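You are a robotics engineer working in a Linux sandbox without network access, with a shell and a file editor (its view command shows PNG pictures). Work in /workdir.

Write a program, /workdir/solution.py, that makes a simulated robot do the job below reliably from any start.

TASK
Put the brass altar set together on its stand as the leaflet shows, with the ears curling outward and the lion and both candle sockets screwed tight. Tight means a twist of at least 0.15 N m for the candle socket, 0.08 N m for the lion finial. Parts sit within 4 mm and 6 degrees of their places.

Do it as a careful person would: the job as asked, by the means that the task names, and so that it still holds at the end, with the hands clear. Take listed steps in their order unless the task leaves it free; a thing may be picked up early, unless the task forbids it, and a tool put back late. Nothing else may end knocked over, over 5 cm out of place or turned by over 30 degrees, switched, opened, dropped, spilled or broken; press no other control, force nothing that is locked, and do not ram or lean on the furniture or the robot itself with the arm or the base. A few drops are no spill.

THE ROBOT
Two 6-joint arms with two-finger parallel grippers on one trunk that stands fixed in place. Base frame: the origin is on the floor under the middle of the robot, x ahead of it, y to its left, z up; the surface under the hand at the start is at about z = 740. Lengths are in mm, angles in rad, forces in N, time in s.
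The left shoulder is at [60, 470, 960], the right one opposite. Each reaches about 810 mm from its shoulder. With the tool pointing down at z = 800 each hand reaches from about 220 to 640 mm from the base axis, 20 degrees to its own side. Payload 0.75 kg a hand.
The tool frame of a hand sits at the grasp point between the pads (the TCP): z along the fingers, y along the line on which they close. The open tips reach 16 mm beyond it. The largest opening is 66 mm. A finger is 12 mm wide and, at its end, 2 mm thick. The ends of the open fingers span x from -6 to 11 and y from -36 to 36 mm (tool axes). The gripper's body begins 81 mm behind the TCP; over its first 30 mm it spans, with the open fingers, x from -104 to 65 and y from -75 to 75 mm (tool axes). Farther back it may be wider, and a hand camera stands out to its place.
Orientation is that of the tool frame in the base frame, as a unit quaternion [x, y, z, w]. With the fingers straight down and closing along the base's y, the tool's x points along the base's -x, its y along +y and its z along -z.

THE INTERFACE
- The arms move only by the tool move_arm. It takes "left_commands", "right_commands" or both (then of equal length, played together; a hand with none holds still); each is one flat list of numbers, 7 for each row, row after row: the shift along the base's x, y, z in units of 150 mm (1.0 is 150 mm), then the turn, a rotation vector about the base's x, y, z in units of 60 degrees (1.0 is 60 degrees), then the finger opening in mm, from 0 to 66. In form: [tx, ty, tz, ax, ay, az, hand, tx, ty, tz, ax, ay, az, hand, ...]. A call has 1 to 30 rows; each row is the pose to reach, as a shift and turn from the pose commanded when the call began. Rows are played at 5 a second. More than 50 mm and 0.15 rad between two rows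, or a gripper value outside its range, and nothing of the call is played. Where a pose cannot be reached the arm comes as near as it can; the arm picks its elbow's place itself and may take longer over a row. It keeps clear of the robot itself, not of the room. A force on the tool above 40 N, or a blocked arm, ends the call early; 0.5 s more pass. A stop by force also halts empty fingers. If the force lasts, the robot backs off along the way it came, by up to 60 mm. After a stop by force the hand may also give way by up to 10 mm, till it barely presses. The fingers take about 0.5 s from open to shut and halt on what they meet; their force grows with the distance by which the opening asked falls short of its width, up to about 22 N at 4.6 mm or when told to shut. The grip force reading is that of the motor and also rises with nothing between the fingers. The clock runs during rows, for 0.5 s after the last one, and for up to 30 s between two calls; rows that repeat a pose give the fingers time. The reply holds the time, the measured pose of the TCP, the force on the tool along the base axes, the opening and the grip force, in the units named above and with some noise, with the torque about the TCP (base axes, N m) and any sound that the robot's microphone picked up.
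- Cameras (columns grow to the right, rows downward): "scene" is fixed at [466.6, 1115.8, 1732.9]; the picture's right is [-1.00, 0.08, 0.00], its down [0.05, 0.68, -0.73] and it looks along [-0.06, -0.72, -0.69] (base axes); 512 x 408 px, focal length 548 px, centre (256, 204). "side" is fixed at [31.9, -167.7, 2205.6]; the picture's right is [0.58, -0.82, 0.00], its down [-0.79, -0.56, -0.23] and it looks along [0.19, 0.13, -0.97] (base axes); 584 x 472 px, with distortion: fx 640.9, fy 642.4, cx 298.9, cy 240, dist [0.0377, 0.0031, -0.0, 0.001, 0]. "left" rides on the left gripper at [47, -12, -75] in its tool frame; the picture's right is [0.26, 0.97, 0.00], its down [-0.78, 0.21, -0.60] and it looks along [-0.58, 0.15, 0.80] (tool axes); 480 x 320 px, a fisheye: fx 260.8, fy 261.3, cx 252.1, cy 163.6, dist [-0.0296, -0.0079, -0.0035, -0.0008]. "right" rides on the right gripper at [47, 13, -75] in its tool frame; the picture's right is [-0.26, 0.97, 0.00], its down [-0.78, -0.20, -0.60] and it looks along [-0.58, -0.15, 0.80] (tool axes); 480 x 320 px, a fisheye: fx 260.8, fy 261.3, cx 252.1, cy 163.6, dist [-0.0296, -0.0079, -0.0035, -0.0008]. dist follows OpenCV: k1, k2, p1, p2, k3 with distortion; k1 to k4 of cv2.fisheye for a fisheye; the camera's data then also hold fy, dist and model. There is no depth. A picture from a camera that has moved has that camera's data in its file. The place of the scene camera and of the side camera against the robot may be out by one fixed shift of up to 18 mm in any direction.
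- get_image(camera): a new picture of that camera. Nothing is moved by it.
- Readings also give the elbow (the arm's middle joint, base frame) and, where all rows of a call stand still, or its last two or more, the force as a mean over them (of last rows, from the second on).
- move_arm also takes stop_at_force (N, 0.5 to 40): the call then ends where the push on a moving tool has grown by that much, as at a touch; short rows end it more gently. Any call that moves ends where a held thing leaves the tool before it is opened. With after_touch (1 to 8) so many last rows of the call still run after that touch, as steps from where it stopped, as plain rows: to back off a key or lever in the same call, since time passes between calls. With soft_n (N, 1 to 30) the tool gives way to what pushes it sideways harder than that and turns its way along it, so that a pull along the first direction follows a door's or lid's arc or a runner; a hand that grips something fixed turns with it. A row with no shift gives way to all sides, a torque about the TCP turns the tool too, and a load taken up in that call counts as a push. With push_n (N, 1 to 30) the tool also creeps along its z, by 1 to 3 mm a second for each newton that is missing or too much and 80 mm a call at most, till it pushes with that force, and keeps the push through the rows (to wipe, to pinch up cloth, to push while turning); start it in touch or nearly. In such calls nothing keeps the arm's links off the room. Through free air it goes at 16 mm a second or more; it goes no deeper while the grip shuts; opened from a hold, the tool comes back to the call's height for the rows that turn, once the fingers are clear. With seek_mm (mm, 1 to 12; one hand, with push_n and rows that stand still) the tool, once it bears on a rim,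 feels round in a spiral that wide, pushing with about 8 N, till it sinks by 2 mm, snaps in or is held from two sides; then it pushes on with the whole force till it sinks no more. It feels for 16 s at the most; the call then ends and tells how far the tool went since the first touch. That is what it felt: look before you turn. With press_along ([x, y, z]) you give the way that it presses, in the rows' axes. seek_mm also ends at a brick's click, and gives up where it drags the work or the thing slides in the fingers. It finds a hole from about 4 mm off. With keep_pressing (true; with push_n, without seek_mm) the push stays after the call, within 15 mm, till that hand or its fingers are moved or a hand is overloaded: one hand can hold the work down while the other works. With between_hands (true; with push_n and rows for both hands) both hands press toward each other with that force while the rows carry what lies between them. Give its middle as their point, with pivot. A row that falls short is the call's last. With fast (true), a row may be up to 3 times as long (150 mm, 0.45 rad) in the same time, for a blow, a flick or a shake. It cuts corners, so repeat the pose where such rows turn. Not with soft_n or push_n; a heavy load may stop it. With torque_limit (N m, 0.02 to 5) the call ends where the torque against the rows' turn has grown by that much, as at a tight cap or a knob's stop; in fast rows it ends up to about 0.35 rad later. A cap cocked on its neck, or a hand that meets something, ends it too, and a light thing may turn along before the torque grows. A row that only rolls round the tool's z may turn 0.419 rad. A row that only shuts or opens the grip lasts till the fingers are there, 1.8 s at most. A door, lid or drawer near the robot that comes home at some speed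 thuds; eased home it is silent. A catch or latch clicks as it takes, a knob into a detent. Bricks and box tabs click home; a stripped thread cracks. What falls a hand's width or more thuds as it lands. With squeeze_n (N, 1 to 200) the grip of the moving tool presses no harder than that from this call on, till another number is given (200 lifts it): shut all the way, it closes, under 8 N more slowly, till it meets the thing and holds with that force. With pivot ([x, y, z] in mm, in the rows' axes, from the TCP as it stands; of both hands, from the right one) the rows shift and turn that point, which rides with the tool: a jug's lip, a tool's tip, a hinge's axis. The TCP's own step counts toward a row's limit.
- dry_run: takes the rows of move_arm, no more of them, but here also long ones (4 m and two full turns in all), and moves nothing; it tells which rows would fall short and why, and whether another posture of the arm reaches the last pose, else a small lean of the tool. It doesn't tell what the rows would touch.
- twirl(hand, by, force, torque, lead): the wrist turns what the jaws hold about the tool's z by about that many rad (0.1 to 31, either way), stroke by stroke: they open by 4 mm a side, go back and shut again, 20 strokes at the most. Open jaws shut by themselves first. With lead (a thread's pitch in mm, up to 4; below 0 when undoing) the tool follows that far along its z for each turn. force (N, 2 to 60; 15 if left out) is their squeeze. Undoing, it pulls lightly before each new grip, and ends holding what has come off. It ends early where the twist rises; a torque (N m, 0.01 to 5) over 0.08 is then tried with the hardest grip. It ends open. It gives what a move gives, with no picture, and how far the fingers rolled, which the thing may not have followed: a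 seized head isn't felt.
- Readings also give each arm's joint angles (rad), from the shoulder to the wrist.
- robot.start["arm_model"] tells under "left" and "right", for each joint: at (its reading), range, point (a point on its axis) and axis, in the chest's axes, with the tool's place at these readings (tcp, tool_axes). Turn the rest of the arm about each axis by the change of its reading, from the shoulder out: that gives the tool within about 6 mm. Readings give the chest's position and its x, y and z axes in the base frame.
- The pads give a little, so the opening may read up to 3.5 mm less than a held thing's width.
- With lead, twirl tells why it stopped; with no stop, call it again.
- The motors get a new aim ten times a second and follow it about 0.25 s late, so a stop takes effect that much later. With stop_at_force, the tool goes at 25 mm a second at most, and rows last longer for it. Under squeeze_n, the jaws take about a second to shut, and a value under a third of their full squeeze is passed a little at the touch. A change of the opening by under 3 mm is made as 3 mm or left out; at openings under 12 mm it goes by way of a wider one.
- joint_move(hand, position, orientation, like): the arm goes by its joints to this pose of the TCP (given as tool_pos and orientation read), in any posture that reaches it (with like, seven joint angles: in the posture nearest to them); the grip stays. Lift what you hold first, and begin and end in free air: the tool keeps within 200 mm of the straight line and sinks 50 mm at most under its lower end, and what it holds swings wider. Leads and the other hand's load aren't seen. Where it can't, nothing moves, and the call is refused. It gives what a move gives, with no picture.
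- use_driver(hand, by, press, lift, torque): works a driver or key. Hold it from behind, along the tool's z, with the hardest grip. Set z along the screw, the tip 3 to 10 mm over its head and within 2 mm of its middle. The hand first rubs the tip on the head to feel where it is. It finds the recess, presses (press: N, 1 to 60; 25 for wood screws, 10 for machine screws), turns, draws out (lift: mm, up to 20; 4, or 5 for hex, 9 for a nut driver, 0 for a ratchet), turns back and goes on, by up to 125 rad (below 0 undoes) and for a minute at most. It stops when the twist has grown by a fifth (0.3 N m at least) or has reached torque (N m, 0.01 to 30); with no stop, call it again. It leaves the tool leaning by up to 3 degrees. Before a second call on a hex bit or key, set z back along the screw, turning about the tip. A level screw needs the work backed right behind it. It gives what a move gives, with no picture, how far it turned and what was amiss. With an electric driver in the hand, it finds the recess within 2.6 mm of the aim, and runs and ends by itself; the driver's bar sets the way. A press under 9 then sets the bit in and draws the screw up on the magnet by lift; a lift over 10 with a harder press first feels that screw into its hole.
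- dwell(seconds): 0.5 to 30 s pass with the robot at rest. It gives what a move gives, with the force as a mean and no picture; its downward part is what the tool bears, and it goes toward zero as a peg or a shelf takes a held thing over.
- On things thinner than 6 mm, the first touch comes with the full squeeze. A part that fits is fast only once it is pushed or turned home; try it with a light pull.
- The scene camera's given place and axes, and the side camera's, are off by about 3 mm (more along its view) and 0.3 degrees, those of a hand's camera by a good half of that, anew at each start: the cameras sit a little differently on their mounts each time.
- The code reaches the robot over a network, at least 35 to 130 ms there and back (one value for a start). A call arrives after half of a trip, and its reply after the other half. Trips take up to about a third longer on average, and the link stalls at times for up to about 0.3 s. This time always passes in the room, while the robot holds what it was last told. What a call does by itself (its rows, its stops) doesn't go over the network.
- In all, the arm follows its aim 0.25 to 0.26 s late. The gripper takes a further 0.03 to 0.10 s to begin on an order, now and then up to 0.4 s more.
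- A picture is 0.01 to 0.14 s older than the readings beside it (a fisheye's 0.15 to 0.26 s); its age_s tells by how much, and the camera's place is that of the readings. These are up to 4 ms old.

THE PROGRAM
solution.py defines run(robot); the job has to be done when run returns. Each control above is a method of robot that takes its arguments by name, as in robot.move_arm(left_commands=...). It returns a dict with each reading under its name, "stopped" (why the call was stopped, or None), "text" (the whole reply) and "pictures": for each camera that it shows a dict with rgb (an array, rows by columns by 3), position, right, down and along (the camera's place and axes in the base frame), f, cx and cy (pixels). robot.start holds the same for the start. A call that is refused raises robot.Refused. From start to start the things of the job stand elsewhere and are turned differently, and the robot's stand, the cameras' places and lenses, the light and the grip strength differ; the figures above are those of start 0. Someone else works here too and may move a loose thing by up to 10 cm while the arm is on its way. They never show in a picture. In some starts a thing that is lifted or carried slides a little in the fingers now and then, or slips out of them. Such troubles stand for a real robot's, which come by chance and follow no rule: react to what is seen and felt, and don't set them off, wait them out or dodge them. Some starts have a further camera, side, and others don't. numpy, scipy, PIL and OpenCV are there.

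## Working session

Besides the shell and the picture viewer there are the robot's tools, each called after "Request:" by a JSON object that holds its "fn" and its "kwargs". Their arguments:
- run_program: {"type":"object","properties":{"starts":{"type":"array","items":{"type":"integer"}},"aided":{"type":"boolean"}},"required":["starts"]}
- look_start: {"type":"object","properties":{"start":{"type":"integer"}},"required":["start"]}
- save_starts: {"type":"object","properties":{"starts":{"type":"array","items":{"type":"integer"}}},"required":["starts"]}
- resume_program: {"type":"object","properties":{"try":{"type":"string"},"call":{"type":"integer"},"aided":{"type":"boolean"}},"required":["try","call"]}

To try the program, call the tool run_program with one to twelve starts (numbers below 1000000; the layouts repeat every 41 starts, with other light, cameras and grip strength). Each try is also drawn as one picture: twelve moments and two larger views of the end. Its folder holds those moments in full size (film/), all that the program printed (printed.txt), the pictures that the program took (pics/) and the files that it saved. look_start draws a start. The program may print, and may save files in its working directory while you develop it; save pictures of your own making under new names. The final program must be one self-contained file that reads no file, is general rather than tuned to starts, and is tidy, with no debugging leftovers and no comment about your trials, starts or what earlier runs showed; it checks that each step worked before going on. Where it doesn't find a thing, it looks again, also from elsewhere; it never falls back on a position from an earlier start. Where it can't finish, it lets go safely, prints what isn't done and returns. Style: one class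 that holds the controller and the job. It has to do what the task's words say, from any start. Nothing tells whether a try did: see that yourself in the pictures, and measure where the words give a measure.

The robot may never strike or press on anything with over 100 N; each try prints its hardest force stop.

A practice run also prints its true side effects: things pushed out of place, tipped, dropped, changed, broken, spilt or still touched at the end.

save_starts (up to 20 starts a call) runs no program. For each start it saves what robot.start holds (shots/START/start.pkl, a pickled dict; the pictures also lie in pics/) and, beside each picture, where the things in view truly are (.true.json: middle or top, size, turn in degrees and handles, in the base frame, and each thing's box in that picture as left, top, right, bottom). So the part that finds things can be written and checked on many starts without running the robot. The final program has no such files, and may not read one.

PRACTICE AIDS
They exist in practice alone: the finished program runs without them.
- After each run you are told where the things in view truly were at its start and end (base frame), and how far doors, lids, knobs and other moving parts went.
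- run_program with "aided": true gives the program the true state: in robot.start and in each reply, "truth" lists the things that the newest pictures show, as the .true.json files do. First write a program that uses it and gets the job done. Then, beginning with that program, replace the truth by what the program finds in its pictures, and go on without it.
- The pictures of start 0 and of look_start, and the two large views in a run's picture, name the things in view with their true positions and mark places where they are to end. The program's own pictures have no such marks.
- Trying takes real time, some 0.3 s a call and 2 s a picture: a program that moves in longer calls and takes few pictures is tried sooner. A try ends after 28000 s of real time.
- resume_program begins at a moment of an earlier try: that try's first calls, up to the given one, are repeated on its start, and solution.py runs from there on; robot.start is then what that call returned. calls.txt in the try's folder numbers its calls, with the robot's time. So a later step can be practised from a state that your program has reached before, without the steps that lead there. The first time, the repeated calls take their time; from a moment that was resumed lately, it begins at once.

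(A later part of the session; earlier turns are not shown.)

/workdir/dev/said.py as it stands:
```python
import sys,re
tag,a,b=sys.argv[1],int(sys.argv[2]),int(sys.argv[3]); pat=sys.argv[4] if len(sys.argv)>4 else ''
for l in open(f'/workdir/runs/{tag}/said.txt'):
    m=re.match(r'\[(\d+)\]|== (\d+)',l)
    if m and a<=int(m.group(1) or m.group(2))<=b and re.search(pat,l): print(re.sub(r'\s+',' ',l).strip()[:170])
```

Request:
{"fn": "run_program", "kwargs": {"starts": [34,35,36,37,38,39,40,1,8,14,15,20], "aided": true}}

```text
start 34: the program ran to its end; ended at 1992 s after 999 calls; force stops 0; side effects: none; picture: runs/026_start34/film.png
truly, at the start (base frame, mm): altar stand middle [515.0, 0.0, 755.0], turned -90.0 degrees; candlestick foot middle [428.0, 374.0, 822.0], turned -17.0 degrees; brass baluster middle [630.0, 153.0, 763.0], turned 170.0 degrees; wax catcher middle [354.0, 147.0, 753.0], turned -119.0 degrees; brass sleeve middle [633.0, 217.0, 760.0], turned -61.0 degrees; altar candle middle [337.0, -215.0, 781.0], turned -94.0 degrees; candlestick foot middle [579.0, -272.0, 822.0], turned -95.0 degrees; brass baluster middle [655.0, -395.0, 763.0], turned -2.0 degrees; wax catcher middle [514.0, -472.0, 753.0], turned 149.0 degrees; brass sleeve middle [612.0, -183.0, 760.0], turned 120.0 degrees; altar candle middle [325.0, -374.0, 781.0], turned -94.0 degrees; brass incense burner middle [569.0, 349.0, 791.0], turned -140.0 degrees; burner ear middle [333.0, -274.0, 787.0], turned -94.0 degrees; burner ear middle [328.0, -330.0, 787.0], turned -94.0 degrees; burner lid middle [471.0, -317.0, 761.0], turned 167.0 degrees; candle socket middle [411.0, 239.0, 756.0], turned 111.0 degrees
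truly, at the end (base frame, mm): altar stand middle [515.0, 0.0, 755.0], turned -90.0 degrees; candlestick foot middle [515.0, 137.0, 846.0], turned -137.0 degrees; brass baluster middle [514.0, 137.0, 829.0], turned 89.0 degrees; wax catcher middle [514.0, 137.0, 865.0], turned 142.0 degrees; brass sleeve middle [514.0, 137.0, 898.0], turned -157.0 degrees; altar candle middle [515.0, 138.0, 969.0], turned -105.0 degrees; candlestick foot middle [514.0, -138.0, 846.0], turned -96.0 degrees; brass baluster middle [514.0, -138.0, 829.0], turned -5.0 degrees; wax catcher middle [515.0, -138.0, 865.0], turned 164.0 degrees; brass sleeve middle [515.0, -138.0, 898.0], turned -127.0 degrees; altar candle middle [514.0, -137.0, 969.0], turned -30.0 degrees; brass incense burner middle [516.0, 1.0, 815.0], turned 90.0 degrees; burner ear middle [517.0, 73.0, 865.0], turned 90.0 degrees; burner ear middle [517.0, -70.0, 865.0], turned -90.0 degrees; burner lid middle [516.0, 2.0, 881.0], turned -92.0 degrees; candle socket middle [515.0, 137.0, 934.0], turned 1.0 degrees
Setback: the sleeve slipped out of the fingers.
Setback: the ear doesn't go in.
The altar set is together.
wall 3953 in calls 3638

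start 35: the program ran to its end; ended at 2021 s after 944 calls; force stops 0; side effects: none; picture: runs/026_start35/film.png
truly, at the start (base frame, mm): altar stand middle [461.0, 227.0, 755.0], turned -95.0 degrees; candlestick foot middle [314.0, 186.0, 822.0], turned -89.0 degrees; brass baluster middle [496.0, 585.0, 763.0], turned -86.0 degrees; wax catcher middle [398.0, 496.0, 753.0], turned -108.0 degrees; brass sleeve middle [307.0, 557.0, 760.0], turned -3.0 degrees; altar candle middle [302.0, -130.0, 781.0], turned -89.0 degrees; candlestick foot middle [542.0, -206.0, 822.0], turned -7.0 degrees; brass baluster middle [404.0, -49.0, 763.0], turned -152.0 degrees; wax catcher middle [405.0, -393.0, 753.0], turned -103.0 degrees; brass sleeve middle [439.0, -230.0, 760.0], turned 51.0 degrees; altar candle middle [304.0, -290.0, 781.0], turned -89.0 degrees; brass incense burner middle [636.0, 339.0, 791.0], turned -66.0 degrees; burner ear middle [303.0, -189.0, 787.0], turned -89.0 degrees; burner ear middle [303.0, -245.0, 787.0], turned -89.0 degrees; burner lid middle [566.0, -104.0, 761.0], turned 93.0 degrees; candle socket middle [343.0, 8.0, 756.0], turned -1.0 degrees
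truly, at the end (base frame, mm): altar stand middle [461.0, 227.0, 755.0], turned -95.0 degrees; candlestick foot middle [472.0, 365.0, 846.0], turned -176.0 degrees; brass baluster middle [472.0, 365.0, 829.0], turned 139.0 degrees; wax catcher middle [472.0, 365.0, 865.0], turned 70.0 degrees; brass sleeve middle [472.0, 365.0, 898.0], turned -170.0 degrees; altar candle middle [472.0, 365.0, 969.0], turned -34.0 degrees; candlestick foot middle [448.0, 89.0, 846.0], turned -20.0 degrees; brass baluster middle [448.0, 89.0, 829.0], turned -107.0 degrees; wax catcher middle [447.0, 89.0, 865.0], turned -179.0 degrees; brass sleeve middle [447.0, 89.0, 898.0], turned -86.0 degrees; altar candle middle [448.0, 89.0, 970.0], turned -170.0 degrees; brass incense burner middle [461.0, 226.0, 815.0], turned -96.0 degrees; burner ear middle [469.0, 298.0, 865.0], turned 84.0 degrees; burner ear middle [453.0, 155.0, 865.0], turned -96.0 degrees; burner lid middle [461.0, 226.0, 881.0], turned -99.0 degrees; candle socket middle [472.0, 365.0, 934.0], turned -74.0 degrees
The altar set is together.
wall 4106 in calls 3786

start 36: the program ran to its end; ended at 2009 s after 957 calls; force stops 0; side effects: none; picture: runs/026_start36/film.png
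truly, at the start (base frame, mm): altar stand middle [407.0, 110.0, 755.0], turned -89.0 degrees; candlestick foot middle [319.0, 541.0, 822.0], turned 111.0 degrees; brass baluster middle [283.0, 143.0, 763.0], turned -125.0 degrees; wax catcher middle [562.0, 192.0, 753.0], turned -4.0 degrees; brass sleeve middle [292.0, 302.0, 760.0], turned 106.0 degrees; altar candle middle [248.0, -160.0, 781.0], turned -92.0 degrees; candlestick foot middle [574.0, -171.0, 822.0], turned -82.0 degrees; brass baluster middle [447.0, -189.0, 763.0], turned -21.0 degrees; wax catcher middle [407.0, -330.0, 753.0], turned -44.0 degrees; brass sleeve middle [370.0, -145.0, 760.0], turned 104.0 degrees; altar candle middle [244.0, -320.0, 781.0], turned -92.0 degrees; brass incense burner middle [467.0, 432.0, 791.0], turned 29.0 degrees; burner ear middle [246.0, -219.0, 787.0], turned -92.0 degrees; burner ear middle [245.0, -275.0, 787.0], turned -92.0 degrees; burner lid middle [568.0, -32.0, 761.0], turned -113.0 degrees; candle socket middle [509.0, 89.0, 756.0], turned -163.0 degrees
truly, at the end (base frame, mm): altar stand middle [407.0, 110.0, 755.0], turned -90.0 degrees; candlestick foot middle [406.0, 249.0, 846.0], turned -86.0 degrees; brass baluster middle [405.0, 249.0, 829.0], turned -24.0 degrees; wax catcher middle [406.0, 248.0, 865.0], turned -143.0 degrees; brass sleeve middle [406.0, 249.0, 898.0], turned 118.0 degrees; altar candle middle [406.0, 248.0, 969.0], turned -31.0 degrees; candlestick foot middle [406.0, -29.0, 846.0], turned 148.0 degrees; brass baluster middle [406.0, -30.0, 829.0], turned -98.0 degrees; wax catcher middle [406.0, -29.0, 865.0], turned -123.0 degrees; brass sleeve middle [406.0, -29.0, 898.0], turned -11.0 degrees; altar candle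 middle [406.0, -29.0, 969.0], turned -164.0 degrees; brass incense burner middle [407.0, 110.0, 815.0], turned -91.0 degrees; burner ear middle [408.0, 182.0, 865.0], turned 89.0 degrees; burner ear middle [405.0, 39.0, 865.0], turned -91.0 degrees; burner lid middle [407.0, 111.0, 881.0], turned -94.0 degrees; candle socket middle [406.0, 249.0, 934.0], turned -90.0 degrees
The altar set is together.
wall 4308 in calls 3979

start 37: the program ran to its end; ended at 3912 s after 1766 calls; force stops 0; side effects: none; picture: runs/026_start37/film.png
truly, at the start (base frame, mm): altar stand middle [475.0, 74.0, 755.0], turned -88.0 degrees; candlestick foot middle [637.0, 221.0, 822.0], turned 91.0 degrees; brass baluster middle [392.0, 421.0, 763.0], turned -35.0 degrees; wax catcher middle [303.0, 290.0, 753.0], turned -77.0 degrees; brass sleeve middle [275.0, 515.0, 760.0], turned 152.0 degrees; altar candle middle [323.0, -248.0, 781.0], turned -106.0 degrees; candlestick foot middle [579.0, -187.0, 822.0], turned -6.0 degrees; brass baluster middle [471.0, -202.0, 763.0], turned -141.0 degrees; wax catcher middle [530.0, -336.0, 753.0], turned -130.0 degrees; brass sleeve middle [296.0, 85.0, 760.0], turned 72.0 degrees; altar candle middle [278.0, -402.0, 781.0], turned -106.0 degrees; brass incense burner middle [589.0, 448.0, 791.0], turned -111.0 degrees; burner ear middle [306.0, -305.0, 787.0], turned -106.0 degrees; burner ear middle [291.0, -359.0, 787.0], turned -106.0 degrees; burner lid middle [309.0, -13.0, 761.0], turned -62.0 degrees; candle socket middle [371.0, 87.0, 756.0], turned 113.0 degrees
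truly, at the end (base frame, mm): altar stand middle [475.0, 74.0, 755.0], turned -88.0 degrees; candlestick foot middle [637.0, 221.0, 822.0], turned 91.0 degrees; brass baluster middle [392.0, 421.0, 763.0], turned -35.0 degrees; wax catcher middle [303.0, 290.0, 753.0], turned -77.0 degrees; brass sleeve middle [275.0, 515.0, 760.0], turned 152.0 degrees; altar candle middle [322.0, -248.0, 781.0], turned -106.0 degrees; candlestick foot middle [414.0, -254.0, 760.0], turned 2.0 degrees; brass baluster middle [471.0, -202.0, 763.0], turned -141.0 degrees; wax catcher middle [530.0, -336.0, 753.0], turned -130.0 degrees; brass sleeve middle [296.0, 85.0, 760.0], turned 72.0 degrees; altar candle middle [277.0, -402.0, 781.0], turned -106.0 degrees; brass incense burner middle [475.0, 74.0, 815.0], turned 91.0 degrees; burner ear middle [474.0, 146.0, 865.0], turned 91.0 degrees; burner ear middle [476.0, 3.0, 865.0], turned -89.0 degrees; burner lid middle [475.0, 75.0, 881.0], turned -92.0 degrees; candle socket middle [371.0, 87.0, 756.0], turned 113.0 degrees
Setback: the lion slipped out of the fingers.
Setback: the foot slipped out of the fingers.
Setback: the foot isn't to be seen.
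Setback: the foot isn't to be seen.
Setback: the foot isn't to be seen.
Setback: the foot isn't to be seen.
Setback: the foot isn't to be seen.
Setback: the foot isn't to be seen.
Setback: the foot isn't to be seen.
Setback: the foot isn't to be seen.
Setback: the foot isn't to be seen.
Setback: the foot isn't to be seen.
Setback: the foot isn't to be seen.
Setback: the foot isn't to be seen.
Setback: the foot isn't to be seen.
Setback: the foot isn't to be seen.
Setback: the foot isn't to be seen.
Setback: the foot isn't to be seen.
Setback: the foot isn't to be seen.
Not done: foot, foot, baluster, baluster, catcher, catcher, sleeve, sleeve, socket, socket, candle, candle.
wall 4484 in calls 3998

start 38: the program ran to its end; ended at 2078 s after 982 calls; force stops 0; side effects: none; picture: runs/026_start38/film.png
truly, at the start (base frame, mm): altar stand middle [448.0, 116.0, 755.0], turned -96.0 degrees; candlestick foot middle [463.0, 422.0, 822.0], turned -98.0 degrees; brass baluster middle [502.0, 533.0, 763.0], turned -14.0 degrees; wax catcher middle [266.0, 513.0, 753.0], turned 100.0 degrees; brass sleeve middle [226.0, 131.0, 760.0], turned -75.0 degrees; altar candle middle [221.0, -125.0, 781.0], turned -86.0 degrees; candlestick foot middle [378.0, -260.0, 822.0], turned -31.0 degrees; brass baluster middle [524.0, -239.0, 763.0], turned -149.0 degrees; wax catcher middle [270.0, 11.0, 753.0], turned -10.0 degrees; brass sleeve middle [574.0, 47.0, 760.0], turned 14.0 degrees; altar candle middle [232.0, -285.0, 781.0], turned -86.0 degrees; brass incense burner middle [661.0, 386.0, 791.0], turned 79.0 degrees; burner ear middle [225.0, -184.0, 787.0], turned -86.0 degrees; burner ear middle [229.0, -240.0, 787.0], turned -86.0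 degrees; burner lid middle [529.0, -143.0, 761.0], turned -77.0 degrees; candle socket middle [318.0, 280.0, 756.0], turned -137.0 degrees
truly, at the end (base frame, mm): altar stand middle [448.0, 116.0, 755.0], turned -96.0 degrees; candlestick foot middle [462.0, 252.0, 846.0], turned 88.0 degrees; brass baluster middle [462.0, 252.0, 829.0], turned 83.0 degrees; wax catcher middle [462.0, 253.0, 865.0], turned -14.0 degrees; brass sleeve middle [431.0, -20.0, 898.0], turned 2.0 degrees; altar candle middle [462.0, 253.0, 969.0], turned 23.0 degrees; candlestick foot middle [431.0, -20.0, 846.0], turned -43.0 degrees; brass baluster middle [432.0, -20.0, 829.0], turned -139.0 degrees; wax catcher middle [432.0, -20.0, 865.0], turned -84.0 degrees; brass sleeve middle [462.0, 253.0, 898.0], turned 61.0 degrees; altar candle middle [432.0, -20.0, 969.0], turned 53.0 degrees; brass incense burner middle [448.0, 116.0, 815.0], turned 82.0 degrees; burner ear middle [458.0, 187.0, 865.0], turned 82.0 degrees; burner ear middle [438.0, 46.0, 865.0], turned -98.0 degrees; burner lid middle [448.0, 116.0, 881.0], turned -101.0 degrees; candle socket middle [462.0, 252.0, 934.0], turned 106.0 degrees
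Setback: the lion slipped out of the fingers.
The altar set is together.
wall 4218 in calls 3900

start 39: the program ran to its end; ended at 2185 s after 1113 calls; force stops 0; side effects: none; picture: runs/026_start39/film.png
truly, at the start (base frame, mm): altar stand middle [470.0, 57.0, 755.0], turned 99.0 degrees; candlestick foot middle [384.0, 309.0, 822.0], turned -86.0 degrees; brass baluster middle [255.0, 503.0, 763.0], turned 143.0 degrees; wax catcher middle [403.0, 467.0, 753.0], turned 127.0 degrees; brass sleeve middle [294.0, 73.0, 760.0], turned -13.0 degrees; altar candle middle [231.0, -169.0, 781.0], turned -93.0 degrees; candlestick foot middle [499.0, -259.0, 822.0], turned -49.0 degrees; brass baluster middle [546.0, -375.0, 763.0], turned -30.0 degrees; wax catcher middle [323.0, -441.0, 753.0], turned 94.0 degrees; brass sleeve middle [342.0, 62.0, 760.0], turned 148.0 degrees; altar candle middle [224.0, -329.0, 781.0], turned -93.0 degrees; brass incense burner middle [561.0, 327.0, 791.0], turned -161.0 degrees; burner ear middle [229.0, -228.0, 787.0], turned -93.0 degrees; burner ear middle [226.0, -284.0, 787.0], turned -93.0 degrees; burner lid middle [319.0, -188.0, 761.0], turned 2.0 degrees; candle socket middle [228.0, 341.0, 756.0], turned 12.0 degrees
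truly, at the end (base frame, mm): altar stand middle [470.0, 56.0, 755.0], turned 99.0 degrees; candlestick foot middle [448.0, 194.0, 846.0], turned 155.0 degrees; brass baluster middle [448.0, 194.0, 829.0], turned 86.0 degrees; wax catcher middle [448.0, 195.0, 865.0], turned -37.0 degrees; brass sleeve middle [492.0, -81.0, 898.0], turned -72.0 degrees; altar candle middle [448.0, 194.0, 969.0], turned -22.0 degrees; candlestick foot middle [492.0, -81.0, 846.0], turned -64.0 degrees; brass baluster middle [492.0, -81.0, 829.0], turned -53.0 degrees; wax catcher middle [492.0, -81.0, 865.0], turned 33.0 degrees; brass sleeve middle [448.0, 195.0, 898.0], turned 44.0 degrees; altar candle middle [491.0, -81.0, 969.0], turned 129.0 degrees; brass incense burner middle [470.0, 57.0, 815.0], turned 98.0 degrees; burner ear middle [480.0, -14.0, 865.0], turned -82.0 degrees; burner ear middle [460.0, 128.0, 865.0], turned 98.0 degrees; burner lid middle [470.0, 58.0, 881.0], turned -85.0 degrees; candle socket middle [448.0, 194.0, 934.0], turned -32.0 degrees
The altar set is together.
wall 4393 in calls 4091

start 40: the program ran to its end; ended at 2127 s after 968 calls; force stops 0; side effects: none; picture: runs/026_start40/film.png
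truly, at the start (base frame, mm): altar stand middle [508.0, 174.0, 755.0], turned -87.0 degrees; candlestick foot middle [649.0, 99.0, 822.0], turned 42.0 degrees; brass baluster middle [653.0, 243.0, 763.0], turned 142.0 degrees; wax catcher middle [426.0, 437.0, 753.0], turned -73.0 degrees; brass sleeve middle [376.0, 166.0, 760.0], turned -115.0 degrees; altar candle middle [407.0, -111.0, 781.0], turned -90.0 degrees; candlestick foot middle [663.0, -20.0, 822.0], turned 51.0 degrees; brass baluster middle [338.0, -397.0, 763.0], turned 54.0 degrees; wax catcher middle [692.0, -312.0, 753.0], turned 18.0 degrees; brass sleeve middle [580.0, -78.0, 760.0], turned -94.0 degrees; altar candle middle [406.0, -271.0, 781.0], turned -90.0 degrees; brass incense burner middle [668.0, 456.0, 791.0], turned -92.0 degrees; burner ear middle [407.0, -171.0, 787.0], turned -90.0 degrees; burner ear middle [407.0, -227.0, 787.0], turned -90.0 degrees; burner lid middle [487.0, -84.0, 761.0], turned 84.0 degrees; candle socket middle [431.0, 547.0, 756.0], turned -110.0 degrees
truly, at the end (base frame, mm): altar stand middle [508.0, 174.0, 755.0], turned -87.0 degrees; candlestick foot middle [500.0, 311.0, 846.0], turned -16.0 degrees; brass baluster middle [500.0, 311.0, 829.0], turned 96.0 degrees; wax catcher middle [500.0, 312.0, 865.0], turned -171.0 degrees; brass sleeve middle [500.0, 311.0, 898.0], turned -143.0 degrees; altar candle middle [501.0, 311.0, 969.0], turned -57.0 degrees; candlestick foot middle [515.0, 36.0, 846.0], turned -66.0 degrees; brass baluster middle [515.0, 36.0, 829.0], turned -133.0 degrees; wax catcher middle [516.0, 36.0, 865.0], turned -131.0 degrees; brass sleeve middle [515.0, 36.0, 898.0], turned 102.0 degrees; altar candle middle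 [515.0, 36.0, 969.0], turned -162.0 degrees; brass incense burner middle [509.0, 174.0, 815.0], turned 93.0 degrees; burner ear middle [512.0, 102.0, 865.0], turned -87.0 degrees; burner ear middle [506.0, 245.0, 865.0], turned 93.0 degrees; burner lid middle [509.0, 173.0, 881.0], turned 90.0 degrees; candle socket middle [500.0, 311.0, 934.0], turned 134.0 degrees
The altar set is together.
wall 4073 in calls 3740

start 1: the program ran to its end; ended at 2279 s after 1128 calls; force stops 0; side effects: none; picture: runs/026_start1/film.png
truly, at the start (base frame, mm): altar stand middle [558.0, 25.0, 755.0], turned -90.0 degrees; candlestick foot middle [553.0, 356.0, 822.0], turned 122.0 degrees; brass baluster middle [783.0, 369.0, 763.0], turned 18.0 degrees; wax catcher middle [406.0, 424.0, 753.0], turned -49.0 degrees; brass sleeve middle [471.0, 193.0, 760.0], turned 179.0 degrees; altar candle middle [412.0, -246.0, 781.0], turned -98.0 degrees; candlestick foot middle [720.0, -70.0, 822.0], turned 2.0 degrees; brass baluster middle [590.0, -485.0, 763.0], turned -171.0 degrees; wax catcher middle [598.0, -294.0, 753.0], turned -83.0 degrees; brass sleeve middle [376.0, 181.0, 760.0], turned 62.0 degrees; altar candle middle [391.0, -405.0, 781.0], turned -98.0 degrees; brass incense burner middle [716.0, 132.0, 791.0], turned 19.0 degrees; burner ear middle [404.0, -305.0, 787.0], turned -98.0 degrees; burner ear middle [397.0, -361.0, 787.0], turned -98.0 degrees; burner lid middle [710.0, -362.0, 761.0], turned 136.0 degrees; candle socket middle [427.0, 267.0, 756.0], turned -153.0 degrees
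truly, at the end (base frame, mm): altar stand middle [558.0, 25.0, 755.0], turned -90.0 degrees; candlestick foot middle [558.0, 162.0, 846.0], turned 75.0 degrees; brass baluster middle [559.0, 162.0, 829.0], turned -84.0 degrees; wax catcher middle [559.0, 162.0, 865.0], turned -156.0 degrees; brass sleeve middle [559.0, 162.0, 898.0], turned 95.0 degrees; altar candle middle [557.0, -111.0, 969.0], turned -16.0 degrees; candlestick foot middle [557.0, -111.0, 846.0], turned -73.0 degrees; brass baluster middle [557.0, -112.0, 829.0], turned 160.0 degrees; wax catcher middle [557.0, -112.0, 865.0], turned -130.0 degrees; brass sleeve middle [557.0, -112.0, 898.0], turned -70.0 degrees; altar candle middle [559.0, 162.0, 969.0], turned -32.0 degrees; brass incense burner middle [559.0, 25.0, 815.0], turned -90.0 degrees; burner ear middle [560.0, 96.0, 865.0], turned 90.0 degrees; burner ear middle [558.0, -47.0, 865.0], turned -90.0 degrees; burner lid middle [559.0, 24.0, 881.0], turned 90.0 degrees; candle socket middle [558.0, 162.0, 934.0], turned -169.0 degrees
Setback: the left hand was stopped short.
The altar set is together.
wall 4691 in calls 4356

start 8: the program ran to its end; ended at 596 s after 255 calls; force stops 0; side effects: none; picture: runs/026_start8/film.png
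truly, at the start (base frame, mm): altar stand middle [500.0, 22.0, 755.0], turned -90.0 degrees; candlestick foot middle [458.0, 322.0, 822.0], turned 180.0 degrees; brass baluster middle [633.0, 210.0, 763.0], turned 54.0 degrees; wax catcher middle [331.0, 285.0, 753.0], turned -76.0 degrees; brass sleeve middle [372.0, 429.0, 760.0], turned 142.0 degrees; altar candle middle [374.0, -143.0, 781.0], turned -101.0 degrees; candlestick foot middle [591.0, -296.0, 822.0], turned -74.0 degrees; brass baluster middle [662.0, -178.0, 763.0], turned 70.0 degrees; wax catcher middle [529.0, -436.0, 753.0], turned 3.0 degrees; brass sleeve middle [440.0, -322.0, 760.0], turned 59.0 degrees; altar candle middle [345.0, -300.0, 781.0], turned -101.0 degrees; brass incense burner middle [665.0, 458.0, 791.0], turned 69.0 degrees; burner ear middle [363.0, -201.0, 787.0], turned -101.0 degrees; burner ear middle [353.0, -256.0, 787.0], turned -101.0 degrees; burner lid middle [479.0, -247.0, 761.0], turned -12.0 degrees; candle socket middle [339.0, 188.0, 756.0], turned -104.0 degrees
truly, at the end (base frame, mm): altar stand middle [500.0, 22.0, 755.0], turned -90.0 degrees; candlestick foot middle [458.0, 322.0, 822.0], turned 180.0 degrees; brass baluster middle [633.0, 210.0, 763.0], turned 54.0 degrees; wax catcher middle [331.0, 285.0, 753.0], turned -76.0 degrees; brass sleeve middle [372.0, 429.0, 760.0], turned 142.0 degrees; altar candle middle [373.0, -145.0, 781.0], turned -101.0 degrees; candlestick foot middle [591.0, -296.0, 822.0], turned -74.0 degrees; brass baluster middle [662.0, -178.0, 763.0], turned 70.0 degrees; wax catcher middle [529.0, -436.0, 753.0], turned 3.0 degrees; brass sleeve middle [440.0, -322.0, 760.0], turned 59.0 degrees; altar candle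 middle [343.0, -303.0, 781.0], turned -100.0 degrees; brass incense burner middle [501.0, 21.0, 815.0], turned -90.0 degrees; burner ear middle [501.0, 92.0, 865.0], turned 90.0 degrees; burner ear middle [501.0, -51.0, 865.0], turned -90.0 degrees; burner lid middle [501.0, 22.0, 881.0], turned 90.0 degrees; candle socket middle [339.0, 188.0, 756.0], turned -104.0 degrees
Setback: the fingers missed the lion.
Setback: the lion is no longer where it was.
Setback: the fingers missed the lion.
Setback: the lion is no longer where it was.
Setback: no hand can bring the lion to its place.
Setback: no hand can bring the lion to its place.
Setback: no hand can bring the lion to its place.
Setback: no hand can bring the lion to its place.
Setback: no hand can bring the lion to its place.
Setback: no hand can bring the lion to its place.
Setback: no hand can bring the lion to its place.
Setback: no hand can bring the lion to its place.
Setback: no hand can bring the lion to its place.
Setback: no hand can bring the lion to its place.
Setback: no hand can bring the lion to its place.
Setback: no hand can bring the lion to its place.
Setback: no hand can bring the lion to its place.
Setback: no hand can bring the lion to its place.
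Setback: no hand can bring the lion to its place.
Setback: no hand can bring the lion to its place.
Setback: no hand can bring the lion to its place.
Setback: no hand can bring the lion to its place.
Not done: lion, foot, foot, baluster, baluster, catcher, catcher, sleeve, sleeve, socket, socket, candle, candle.
wall 1025 in calls 695

start 14: the program ran to its end; ended at 2064 s after 981 calls; force stops 0; side effects: none; picture: runs/026_start14/film.png
truly, at the start (base frame, mm): altar stand middle [415.0, 0.0, 755.0], turned -90.0 degrees; candlestick foot middle [544.0, 225.0, 822.0], turned -23.0 degrees; brass baluster middle [237.0, 415.0, 763.0], turned 42.0 degrees; wax catcher middle [285.0, 218.0, 753.0], turned -108.0 degrees; brass sleeve middle [331.0, 321.0, 760.0], turned 104.0 degrees; altar candle middle [251.0, -225.0, 781.0], turned -97.0 degrees; candlestick foot middle [531.0, -337.0, 822.0], turned -66.0 degrees; brass baluster middle [519.0, -178.0, 763.0], turned -10.0 degrees; wax catcher middle [378.0, -271.0, 753.0], turned 43.0 degrees; brass sleeve middle [253.0, 40.0, 760.0], turned 176.0 degrees; altar candle middle [231.0, -384.0, 781.0], turned -97.0 degrees; brass incense burner middle [464.0, 404.0, 791.0], turned -77.0 degrees; burner ear middle [244.0, -284.0, 787.0], turned -97.0 degrees; burner ear middle [237.0, -339.0, 787.0], turned -97.0 degrees; burner lid middle [279.0, -103.0, 761.0], turned -149.0 degrees; candle socket middle [227.0, 95.0, 756.0], turned 159.0 degrees
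truly, at the end (base frame, mm): altar stand middle [415.0, 0.0, 755.0], turned -90.0 degrees; candlestick foot middle [416.0, 140.0, 846.0], turned -151.0 degrees; brass baluster middle [415.0, 139.0, 829.0], turned 12.0 degrees; wax catcher middle [416.0, 139.0, 865.0], turned 119.0 degrees; brass sleeve middle [415.0, 139.0, 898.0], turned -25.0 degrees; altar candle middle [415.0, 140.0, 969.0], turned -179.0 degrees; candlestick foot middle [415.0, -139.0, 846.0], turned -90.0 degrees; brass baluster middle [415.0, -139.0, 829.0], turned -63.0 degrees; wax catcher middle [415.0, -139.0, 865.0], turned 28.0 degrees; brass sleeve middle [415.0, -139.0, 898.0], turned 48.0 degrees; altar candle middle [415.0, -139.0, 969.0], turned -164.0 degrees; brass incense burner middle [415.0, 0.0, 815.0], turned -91.0 degrees; burner ear middle [417.0, 72.0, 865.0], turned 89.0 degrees; burner ear middle [413.0, -71.0, 865.0], turned -91.0 degrees; burner lid middle [415.0, 1.0, 881.0], turned -94.0 degrees; candle socket middle [416.0, 140.0, 934.0], turned 135.0 degrees
The altar set is together.
wall 4133 in calls 3830

start 15: the program ran to its end; ended at 2609 s after 1387 calls; force stops 0; side effects: none; picture: runs/026_start15/film.png
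truly, at the start (base frame, mm): altar stand middle [565.0, 100.0, 755.0], turned -90.0 degrees; candlestick foot middle [714.0, 146.0, 822.0], turned 5.0 degrees; brass baluster middle [390.0, 436.0, 763.0], turned -12.0 degrees; wax catcher middle [522.0, 415.0, 753.0], turned -14.0 degrees; brass sleeve middle [384.0, 319.0, 760.0], turned 161.0 degrees; altar candle middle [400.0, -112.0, 781.0], turned -94.0 degrees; candlestick foot middle [689.0, -29.0, 822.0], turned 70.0 degrees; brass baluster middle [654.0, -156.0, 763.0], turned 67.0 degrees; wax catcher middle [676.0, -338.0, 753.0], turned 73.0 degrees; brass sleeve middle [422.0, 107.0, 760.0], turned 21.0 degrees; altar candle middle [388.0, -271.0, 781.0], turned -94.0 degrees; brass incense burner middle [672.0, 454.0, 791.0], turned -90.0 degrees; burner ear middle [395.0, -171.0, 787.0], turned -94.0 degrees; burner ear middle [391.0, -226.0, 787.0], turned -94.0 degrees; burner lid middle [568.0, -181.0, 761.0], turned -63.0 degrees; candle socket middle [452.0, -28.0, 756.0], turned 113.0 degrees
truly, at the end (base frame, mm): altar stand middle [565.0, 100.0, 755.0], turned -90.0 degrees; candlestick foot middle [565.0, 236.0, 846.0], turned -124.0 degrees; brass baluster middle [564.0, 236.0, 829.0], turned 13.0 degrees; wax catcher middle [564.0, 236.0, 865.0], turned -99.0 degrees; brass sleeve middle [564.0, 236.0, 898.0], turned 146.0 degrees; altar candle middle [565.0, 236.0, 969.0], turned -60.0 degrees; candlestick foot middle [565.0, -38.0, 846.0], turned -9.0 degrees; brass baluster middle [565.0, -38.0, 829.0], turned -72.0 degrees; wax catcher middle [564.0, -38.0, 865.0], turned -75.0 degrees; brass sleeve middle [565.0, -38.0, 898.0], turned -88.0 degrees; altar candle middle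 [565.0, -38.0, 969.0], turned 180.0 degrees; brass incense burner middle [565.0, 100.0, 815.0], turned -91.0 degrees; burner ear middle [564.0, 28.0, 865.0], turned -91.0 degrees; burner ear middle [566.0, 171.0, 865.0], turned 89.0 degrees; burner lid middle [565.0, 101.0, 881.0], turned -94.0 degrees; candle socket middle [565.0, -38.0, 934.0], turned 42.0 degrees
Setback: the left arm has no free way.
Setback: the fingers missed the sleeve.
Setback: the sleeve is no longer where it was.
The altar set is together.
wall 5477 in calls 5148

start 20: the program ran to its end; ended at 596 s after 239 calls; force stops 0; side effects: none; picture: runs/026_start20/film.png
truly, at the start (base frame, mm): altar stand middle [515.0, 50.0, 755.0], turned -90.0 degrees; candlestick foot middle [359.0, 456.0, 822.0], turned 92.0 degrees; brass baluster middle [710.0, 120.0, 763.0], turned 179.0 degrees; wax catcher middle [491.0, 329.0, 753.0], turned 36.0 degrees; brass sleeve middle [528.0, 513.0, 760.0], turned -97.0 degrees; altar candle middle [455.0, -287.0, 781.0], turned -117.0 degrees; candlestick foot middle [562.0, -254.0, 822.0], turned -9.0 degrees; brass baluster middle [376.0, -502.0, 763.0], turned 179.0 degrees; wax catcher middle [569.0, -387.0, 753.0], turned 97.0 degrees; brass sleeve middle [363.0, 71.0, 760.0], turned -134.0 degrees; altar candle middle [382.0, -430.0, 781.0], turned -117.0 degrees; brass incense burner middle [657.0, 295.0, 791.0], turned 102.0 degrees; burner ear middle [428.0, -340.0, 787.0], turned -117.0 degrees; burner ear middle [403.0, -390.0, 787.0], turned -117.0 degrees; burner lid middle [395.0, -78.0, 761.0], turned -20.0 degrees; candle socket middle [306.0, 42.0, 756.0], turned 103.0 degrees
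truly, at the end (base frame, mm): altar stand middle [515.0, 50.0, 755.0], turned -90.0 degrees; candlestick foot middle [359.0, 456.0, 822.0], turned 92.0 degrees; brass baluster middle [625.0, 387.0, 763.0], turned 118.0 degrees; wax catcher middle [491.0, 329.0, 753.0], turned 36.0 degrees; brass sleeve middle [528.0, 513.0, 760.0], turned -97.0 degrees; altar candle middle [455.0, -286.0, 781.0], turned -117.0 degrees; candlestick foot middle [562.0, -254.0, 822.0], turned -9.0 degrees; brass baluster middle [376.0, -502.0, 763.0], turned 179.0 degrees; wax catcher middle [569.0, -387.0, 753.0], turned 97.0 degrees; brass sleeve middle [363.0, 71.0, 760.0], turned -134.0 degrees; altar candle middle [383.0, -429.0, 781.0], turned -117.0 degrees; brass incense burner middle [516.0, 49.0, 815.0], turned 90.0 degrees; burner ear middle [517.0, 120.0, 865.0], turned 90.0 degrees; burner ear middle [517.0, -23.0, 865.0], turned -90.0 degrees; burner lid middle [517.0, 48.0, 881.0], turned -90.0 degrees; candle socket middle [306.0, 42.0, 756.0], turned 103.0 degrees
Setback: the fingers missed the lion.
Setback: the right hand was stopped short.
Setback: the fingers missed the lion.
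Setback: no hand can bring the lion to its place.
Setback: no hand can bring the lion to its place.
Setback: no hand can bring the lion to its place.
Setback: no hand can bring the lion to its place.
Setback: no hand can bring the lion to its place.
Setback: the fingers missed the lion.
Setback: no hand can bring the lion to its place.
Setback: no hand can bring the lion to its place.
Setback: no hand can bring the lion to its place.
Setback: no hand can bring the lion to its place.
Setback: no hand can bring the lion to its place.
Setback: no hand can bring the lion to its place.
Setback: no hand can bring the lion to its place.
Setback: no hand can bring the lion to its place.
Setback: no hand can bring the lion to its place.
Setback: no hand can bring the lion to its place.
Setback: no hand can bring the lion to its place.
Setback: no hand can bring the lion to its place.
Not done: lion, foot, foot, baluster, baluster, catcher, catcher, sleeve, sleeve, socket, socket, candle, candle.
wall 998 in calls 664
```

```bash
cd /workdir
cd dev; python said.py 026_start8 36 125 | cut -c1-170 | head -60; echo; python said.py 026_start20 36 100 | cut -c1-170 | head -50
```

```text
== 38 t=66 cpu=35 burner
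[38] leg lion right cost 17.38 pitch 73.0 width 40 slide
[40] near lion 0.6 0.68 moved [-0.14 -0.85 0.03 0.55 -0.02 -0.19]
[43] at 0.47 off [-0.34 -0.16 -0.11 -1.16 0.56 -2.27]
[46] gap 0.0 of 40 moved [3.08 1.53 1.57]
[46] SETBACK the fingers missed the lion
== 48 t=113 cpu=39 burner
[48] leg lion right cost 17.04 pitch 70.0 width 39 slide
[50] near lion -0.05 0.01 moved [ 0.04 0.77 -0.08 0.49 0.02 -0.08]
[50] lost lion [615.09 28.42 755.35]
[50] SETBACK the lion is no longer where it was
== 50 t=118 cpu=42 burner
[57] found lion [648.02 32.48 756.06] lean 98
== 57 t=134 cpu=43 burner
[57] leg lion left cost 11.13 pitch 81.0 width 35 slide
[60] near lion 0.53 0.66 moved [-0.56 -0.08 -1.5 0.14 -0.32 0.29]
[62] at 0.48 off [-0.12 -1.28 -0.4 -0.04 -0.67 -0.86]
[64] gap 0.0 of 35 moved [-0.81 1.1 -0.21]
[64] SETBACK the fingers missed the lion
== 66 t=158 cpu=47 burner
[66] leg burner left cost 4.48 pitch 30.0 width 56 slide
[69] near burner 0.65 0.83 moved [ 0.02 0.01 -0.05 0.1 0.71 0.02]
[72] at 0.66 off [ 0.27 -0.04 0.08 0.5 -1.1 -0.05]
[75] gap 55.7 of 56 moved [ 2.19 0.73 -2.71]
[76] slid [ 0.06 0.35 0.01 -3.4 -0.97 0.43] F [ 9.74 -2.15 -5.63] gap 55.7
[80] dragged 0.63 [ 0.01 0.03 0.23 -2.92 -0.88 0.02]
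== 80 t=191 cpu=53 burner
[80] leg lion left cost 11.29 pitch 80.0 width 35 slide
[83] near lion -0.01 0.04 moved [ 0.07 0.01 -0.11 -0.25 -0.06 0.03]
[83] lost lion [647.68 32.29 755.72]
[83] SETBACK the lion is no longer where it was
== 83 t=203 cpu=57 burner
[91] found lion [641.55 32.58 755.59] lean 97
== 91 t=233 cpu=60 burner
[91] leg burner left cost 1.37 pitch 30.0 width 56
[93] near burner 0.72 0.9 moved [-0.02 0.01 -0. 0.32 -0.13 0.02]
[95] at 0.59 off [ 0.04 0.35 0.23 1.78 -1.22 0.67]
[97] gap 55.7 of 56 moved [-2.64 -0.08 -3.2 ]
[99] held 0.47 in hand [-0.23 -0.18 -0.17 -0.42 0.07 -3.21] gap 55.7
[108] view 0.62 0.26 247.0 cos 0.24 changed [ 0.48 0.87 -0.02]
[110] hover [ 0.04 1.11 -1.88] lean 0.2
[112] lowered off [-0.43 -0.34 0.89] lean 0.3 press 0.0 F [2.03 0.05 4.03] proof 0.63
[117] left off [-0.23 -0.02 0.28 1.04 0.33 0.47] proof 0.7
== 117 t=296 cpu=69 ear
[117] leg ear right cost 0.59 pitch 30.0 width 7.5
[120] near ear 0.66 0.73 moved [-0.42 0.27 -1.88 -0.46 0.1 -0. ]
[122] at 0.54 off [ 0.17 0.3 -0.71 -0.98 -0.76 0.61]
[125] gap 7.3 of 7.5 moved [ 1.35 0.36 -0.38]

== 38 t=66 cpu=39 burner
[38] leg lion right cost 8.45 pitch 77.0 width 36 slide
[40] near lion 0.54 0.6 moved [-0.43 0.34 -2.28 0.8 -0.09 0.09]
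[42] at 0.32 off [-0.18 -0.34 -0.17 1.62 -0.18 0.86]
[44] gap 0.0 of 36 moved [ 0.49 -0.09 -0.18]
[44] SETBACK the fingers missed the lion
== 46 t=113 cpu=44 burner
[46] leg lion right cost 13.22 pitch 71.0 width 32 slide
[48] shifted lion 0.1 0.45 [ 0. 0. 9.64 3.02 2.35 -0. ]
[48] near lion 0.45 0.57 moved [ 0.28 9.53 -1.4 2.45 -0.49 -2.89]
[50] SETBACK the right hand was stopped short
== 51 t=127 cpu=46 burner
[51] leg baluster left cost 6.29 pitch 60.0 width 25 relay
[54] near baluster 1.06 0.8 moved [ 0.02 -0.01 -0. 0.63 -0.19 0.05]
[57] at 0.87 off [ 0.12 -0.02 0.68 0.15 -1.21 -0.63]
[60] gap 23.1 of 25 moved [-4.13 -1.26 -0.72]
[62] held 1.11 in hand [ 1.1 0.36 -0.06 -1.52 1.16 -4.33] gap 23.1
[65] shifted baluster 0.2 0.78 [ 0.13 0. -0.59 3.45 -0.02 2.38]
[69] hover [ 1.54 -1.04 2.72] lean 0.1
[71] lowered off [ 2.17 -1.2 -0.29] lean 0.4 press 0.0 F [1.71 0.38 2.83] proof 0.75
[74] left off [ 0.19 -0.04 0.34 2.13 1.91 -0.07] proof 0.77
== 74 t=178 cpu=52 burner
[74] leg lion right cost 9.44 pitch 74.0 width 36 slide
[77] near lion 0.5 0.62 moved [-0. -0.14 0.02 0. 0. 0.03]
[82] at 0.23 off [ 0.38 -0.03 0.63 0.41 -2.83 0.11]
[84] gap 0.0 of 36 moved [-0.05 0.37 0.03]
[84] SETBACK the fingers missed the lion
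== 86 t=208 cpu=56 burner
[86] leg burner left cost 5.04 pitch 30.0 width 56 slide
[89] near burner 0.78 0.82 moved [ 0. -0.01 -0.35 -0.31 0.8 0.05]
[91] at 0.63 off [ 0.06 -0.22 0.46 -0.84 -0.46 0.72]
[94] gap 55.8 of 56 moved [-1.66 1.05 -1.41]
[95] slid [-0.36 -0.17 0.04 0.88 -1.48 1.11] F [10.81 -1.81 -4.71] gap 55.8
[99] dragged 0.75 [ 0.02 0.02 0.19 0.28 -3. 0.09]
== 99 t=241 cpu=61 burner
[99] leg burner left cost 0.86 pitch 30.0 width 56
```

```bash
cd /workdir/dev; grep -n -B12 -A8 "foot slipped" ../runs/026_start37/said.txt | cut -c1-170; grep -B8 -A8 "lion slipped" ../runs/026_start37/said.txt ../runs/026_start38/said.txt -h | cut -c1-170
```

```text
275-[553] turned 7 twist 0.06 F 7.1 gap 25.3 z 18.4
276-[554] turned 10 twist 0.14 F 9.7 gap 25.3 z 18.4
277-[555] turned 14 twist 0.07 F 8.1 gap 25.3 z 18.4
278-[556] turned 17 twist 0.22 F 6.7 gap 25.3 z 18.4
279-[557] turned 19 twist 0.41 F 7.6 gap 25.3 z 18.3
280-[561] tight total 2236 off [ 0.1   0.33 -0.58] yaw 89
281-== 561 t=1056 cpu=98 foot
282-[561] leg foot right cost 0.16 pitch 30.0 width 6 
283-[564] near foot 0.7 0.8 moved [ 0.01  0.01 -0.    0.27  0.03  0.  ]
284-[566] at 0.72 off [ 0.21 -0.03  0.12  1.2  -0.76  0.09]
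285-[568] gap 5.3 of 6 moved [-0.52  1.42  0.07]
286-[570] held 0.09 in hand [-1.19 -0.05  0.59 -0.34 -2.37  0.21] gap 3.1
287:[571] SETBACK the foot slipped out of the fingers
288-== 572 t=1079 cpu=100 foot
289-[641] SETBACK the foot isn't to be seen
290-== 641 t=1239 cpu=112 foot
291-[710] SETBACK the foot isn't to be seen
292-== 710 t=1398 cpu=126 foot
293-[778] SETBACK the foot isn't to be seen
294-== 778 t=1551 cpu=140 foot
295-[851] SETBACK the foot isn't to be seen
[200] lowered off [ 1.21 -0.68 -0.27] lean 0.3 press 0.0 F [ 1.07 -1.3   5.52] proof 0.45
[204] left off [-0.4  -0.05  0.72 -0.73 -0.76 -0.14] proof 0.84
== 204 t=409 cpu=64 lion
[204] leg lion left cost 1.83 pitch 60.0 width 27.6 
[206] near lion 0.63 0.8 moved [-0.08 -0.13 -0.27 -0.06 -0.08 -0.23]
[208] at 0.32 off [-0.13 -0.29 -0.33  1.36  0.79  0.08]
[211] gap 28.1 of 27.6 moved [-1.71 -0.89  0.44]
[212] stopped: stopped in row 8 (left hand): the held thing left the tool; the commanded pose is now the 
[213] SETBACK the lion slipped out of the fingers
== 214 t=427 cpu=64 lion
[220] found lion [356.47 179.15 756.15] lean 97
== 220 t=437 cpu=67 lion
[220] leg lion left cost 1.88 pitch 60.0 width 27.6 
[222] near lion 0.52 0.8 moved [ 1.18  0.42  0.45 -0.74 -0.87 -0.54]
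[225] at 0.34 off [-1.8  -0.22  0.34  0.94  0.28  0.08]
[227] gap 28.6 of 27.6 moved [-1.04 -0.31 -0.88]
[229] held 0.4 in hand [-0.2  -1.97 -1.6   0.66 -0.22  1.99] gap 28.6
--
[216] lowered off [ 0.76 -1.01 -0.65] lean 97.7 press 0.0 F [-8.28  0.82  3.97] proof 0.34
[219] left off [-0.59 -0.28 -0.4  -0.   -0.74 -1.02] proof 0.4
== 219 t=469 cpu=67 lion
[219] leg lion left cost 1.52 pitch 60.0 width 27.6 
[222] near lion 0.64 0.87 moved [-0.23  0.06  1.73  0.43 -0.57  0.32]
[224] at 0.46 off [-0.07  0.07 -0.08 -1.49 -1.92  0.8 ]
[227] gap 27.8 of 27.6 moved [ 0.49  0.98 -0.89]
[228] stopped: stopped in row 6 (left hand): the held thing left the tool; the commanded pose is now the 
[229] SETBACK the lion slipped out of the fingers
== 230 t=490 cpu=68 lion
[238] found lion [607.31 300.36 755.69] lean 97
== 238 t=514 cpu=69 lion
[238] leg lion left cost 1.82 pitch 50.0 width 27.6 
[241] near lion 0.56 0.84 moved [-0.43  0.75  2.44 -0.08 -0.26  0.65]
[244] at 0.37 off [-1.06 -0.1   0.27 -1.49  0.19 -1.35]
[247] gap 28.0 of 27.6 moved [ 0.25 -0.26 -0.27]
[249] held 0.37 in hand [ 0.22 -0.3   1.17  0.24  0.62  0.45] gap 28.0
```

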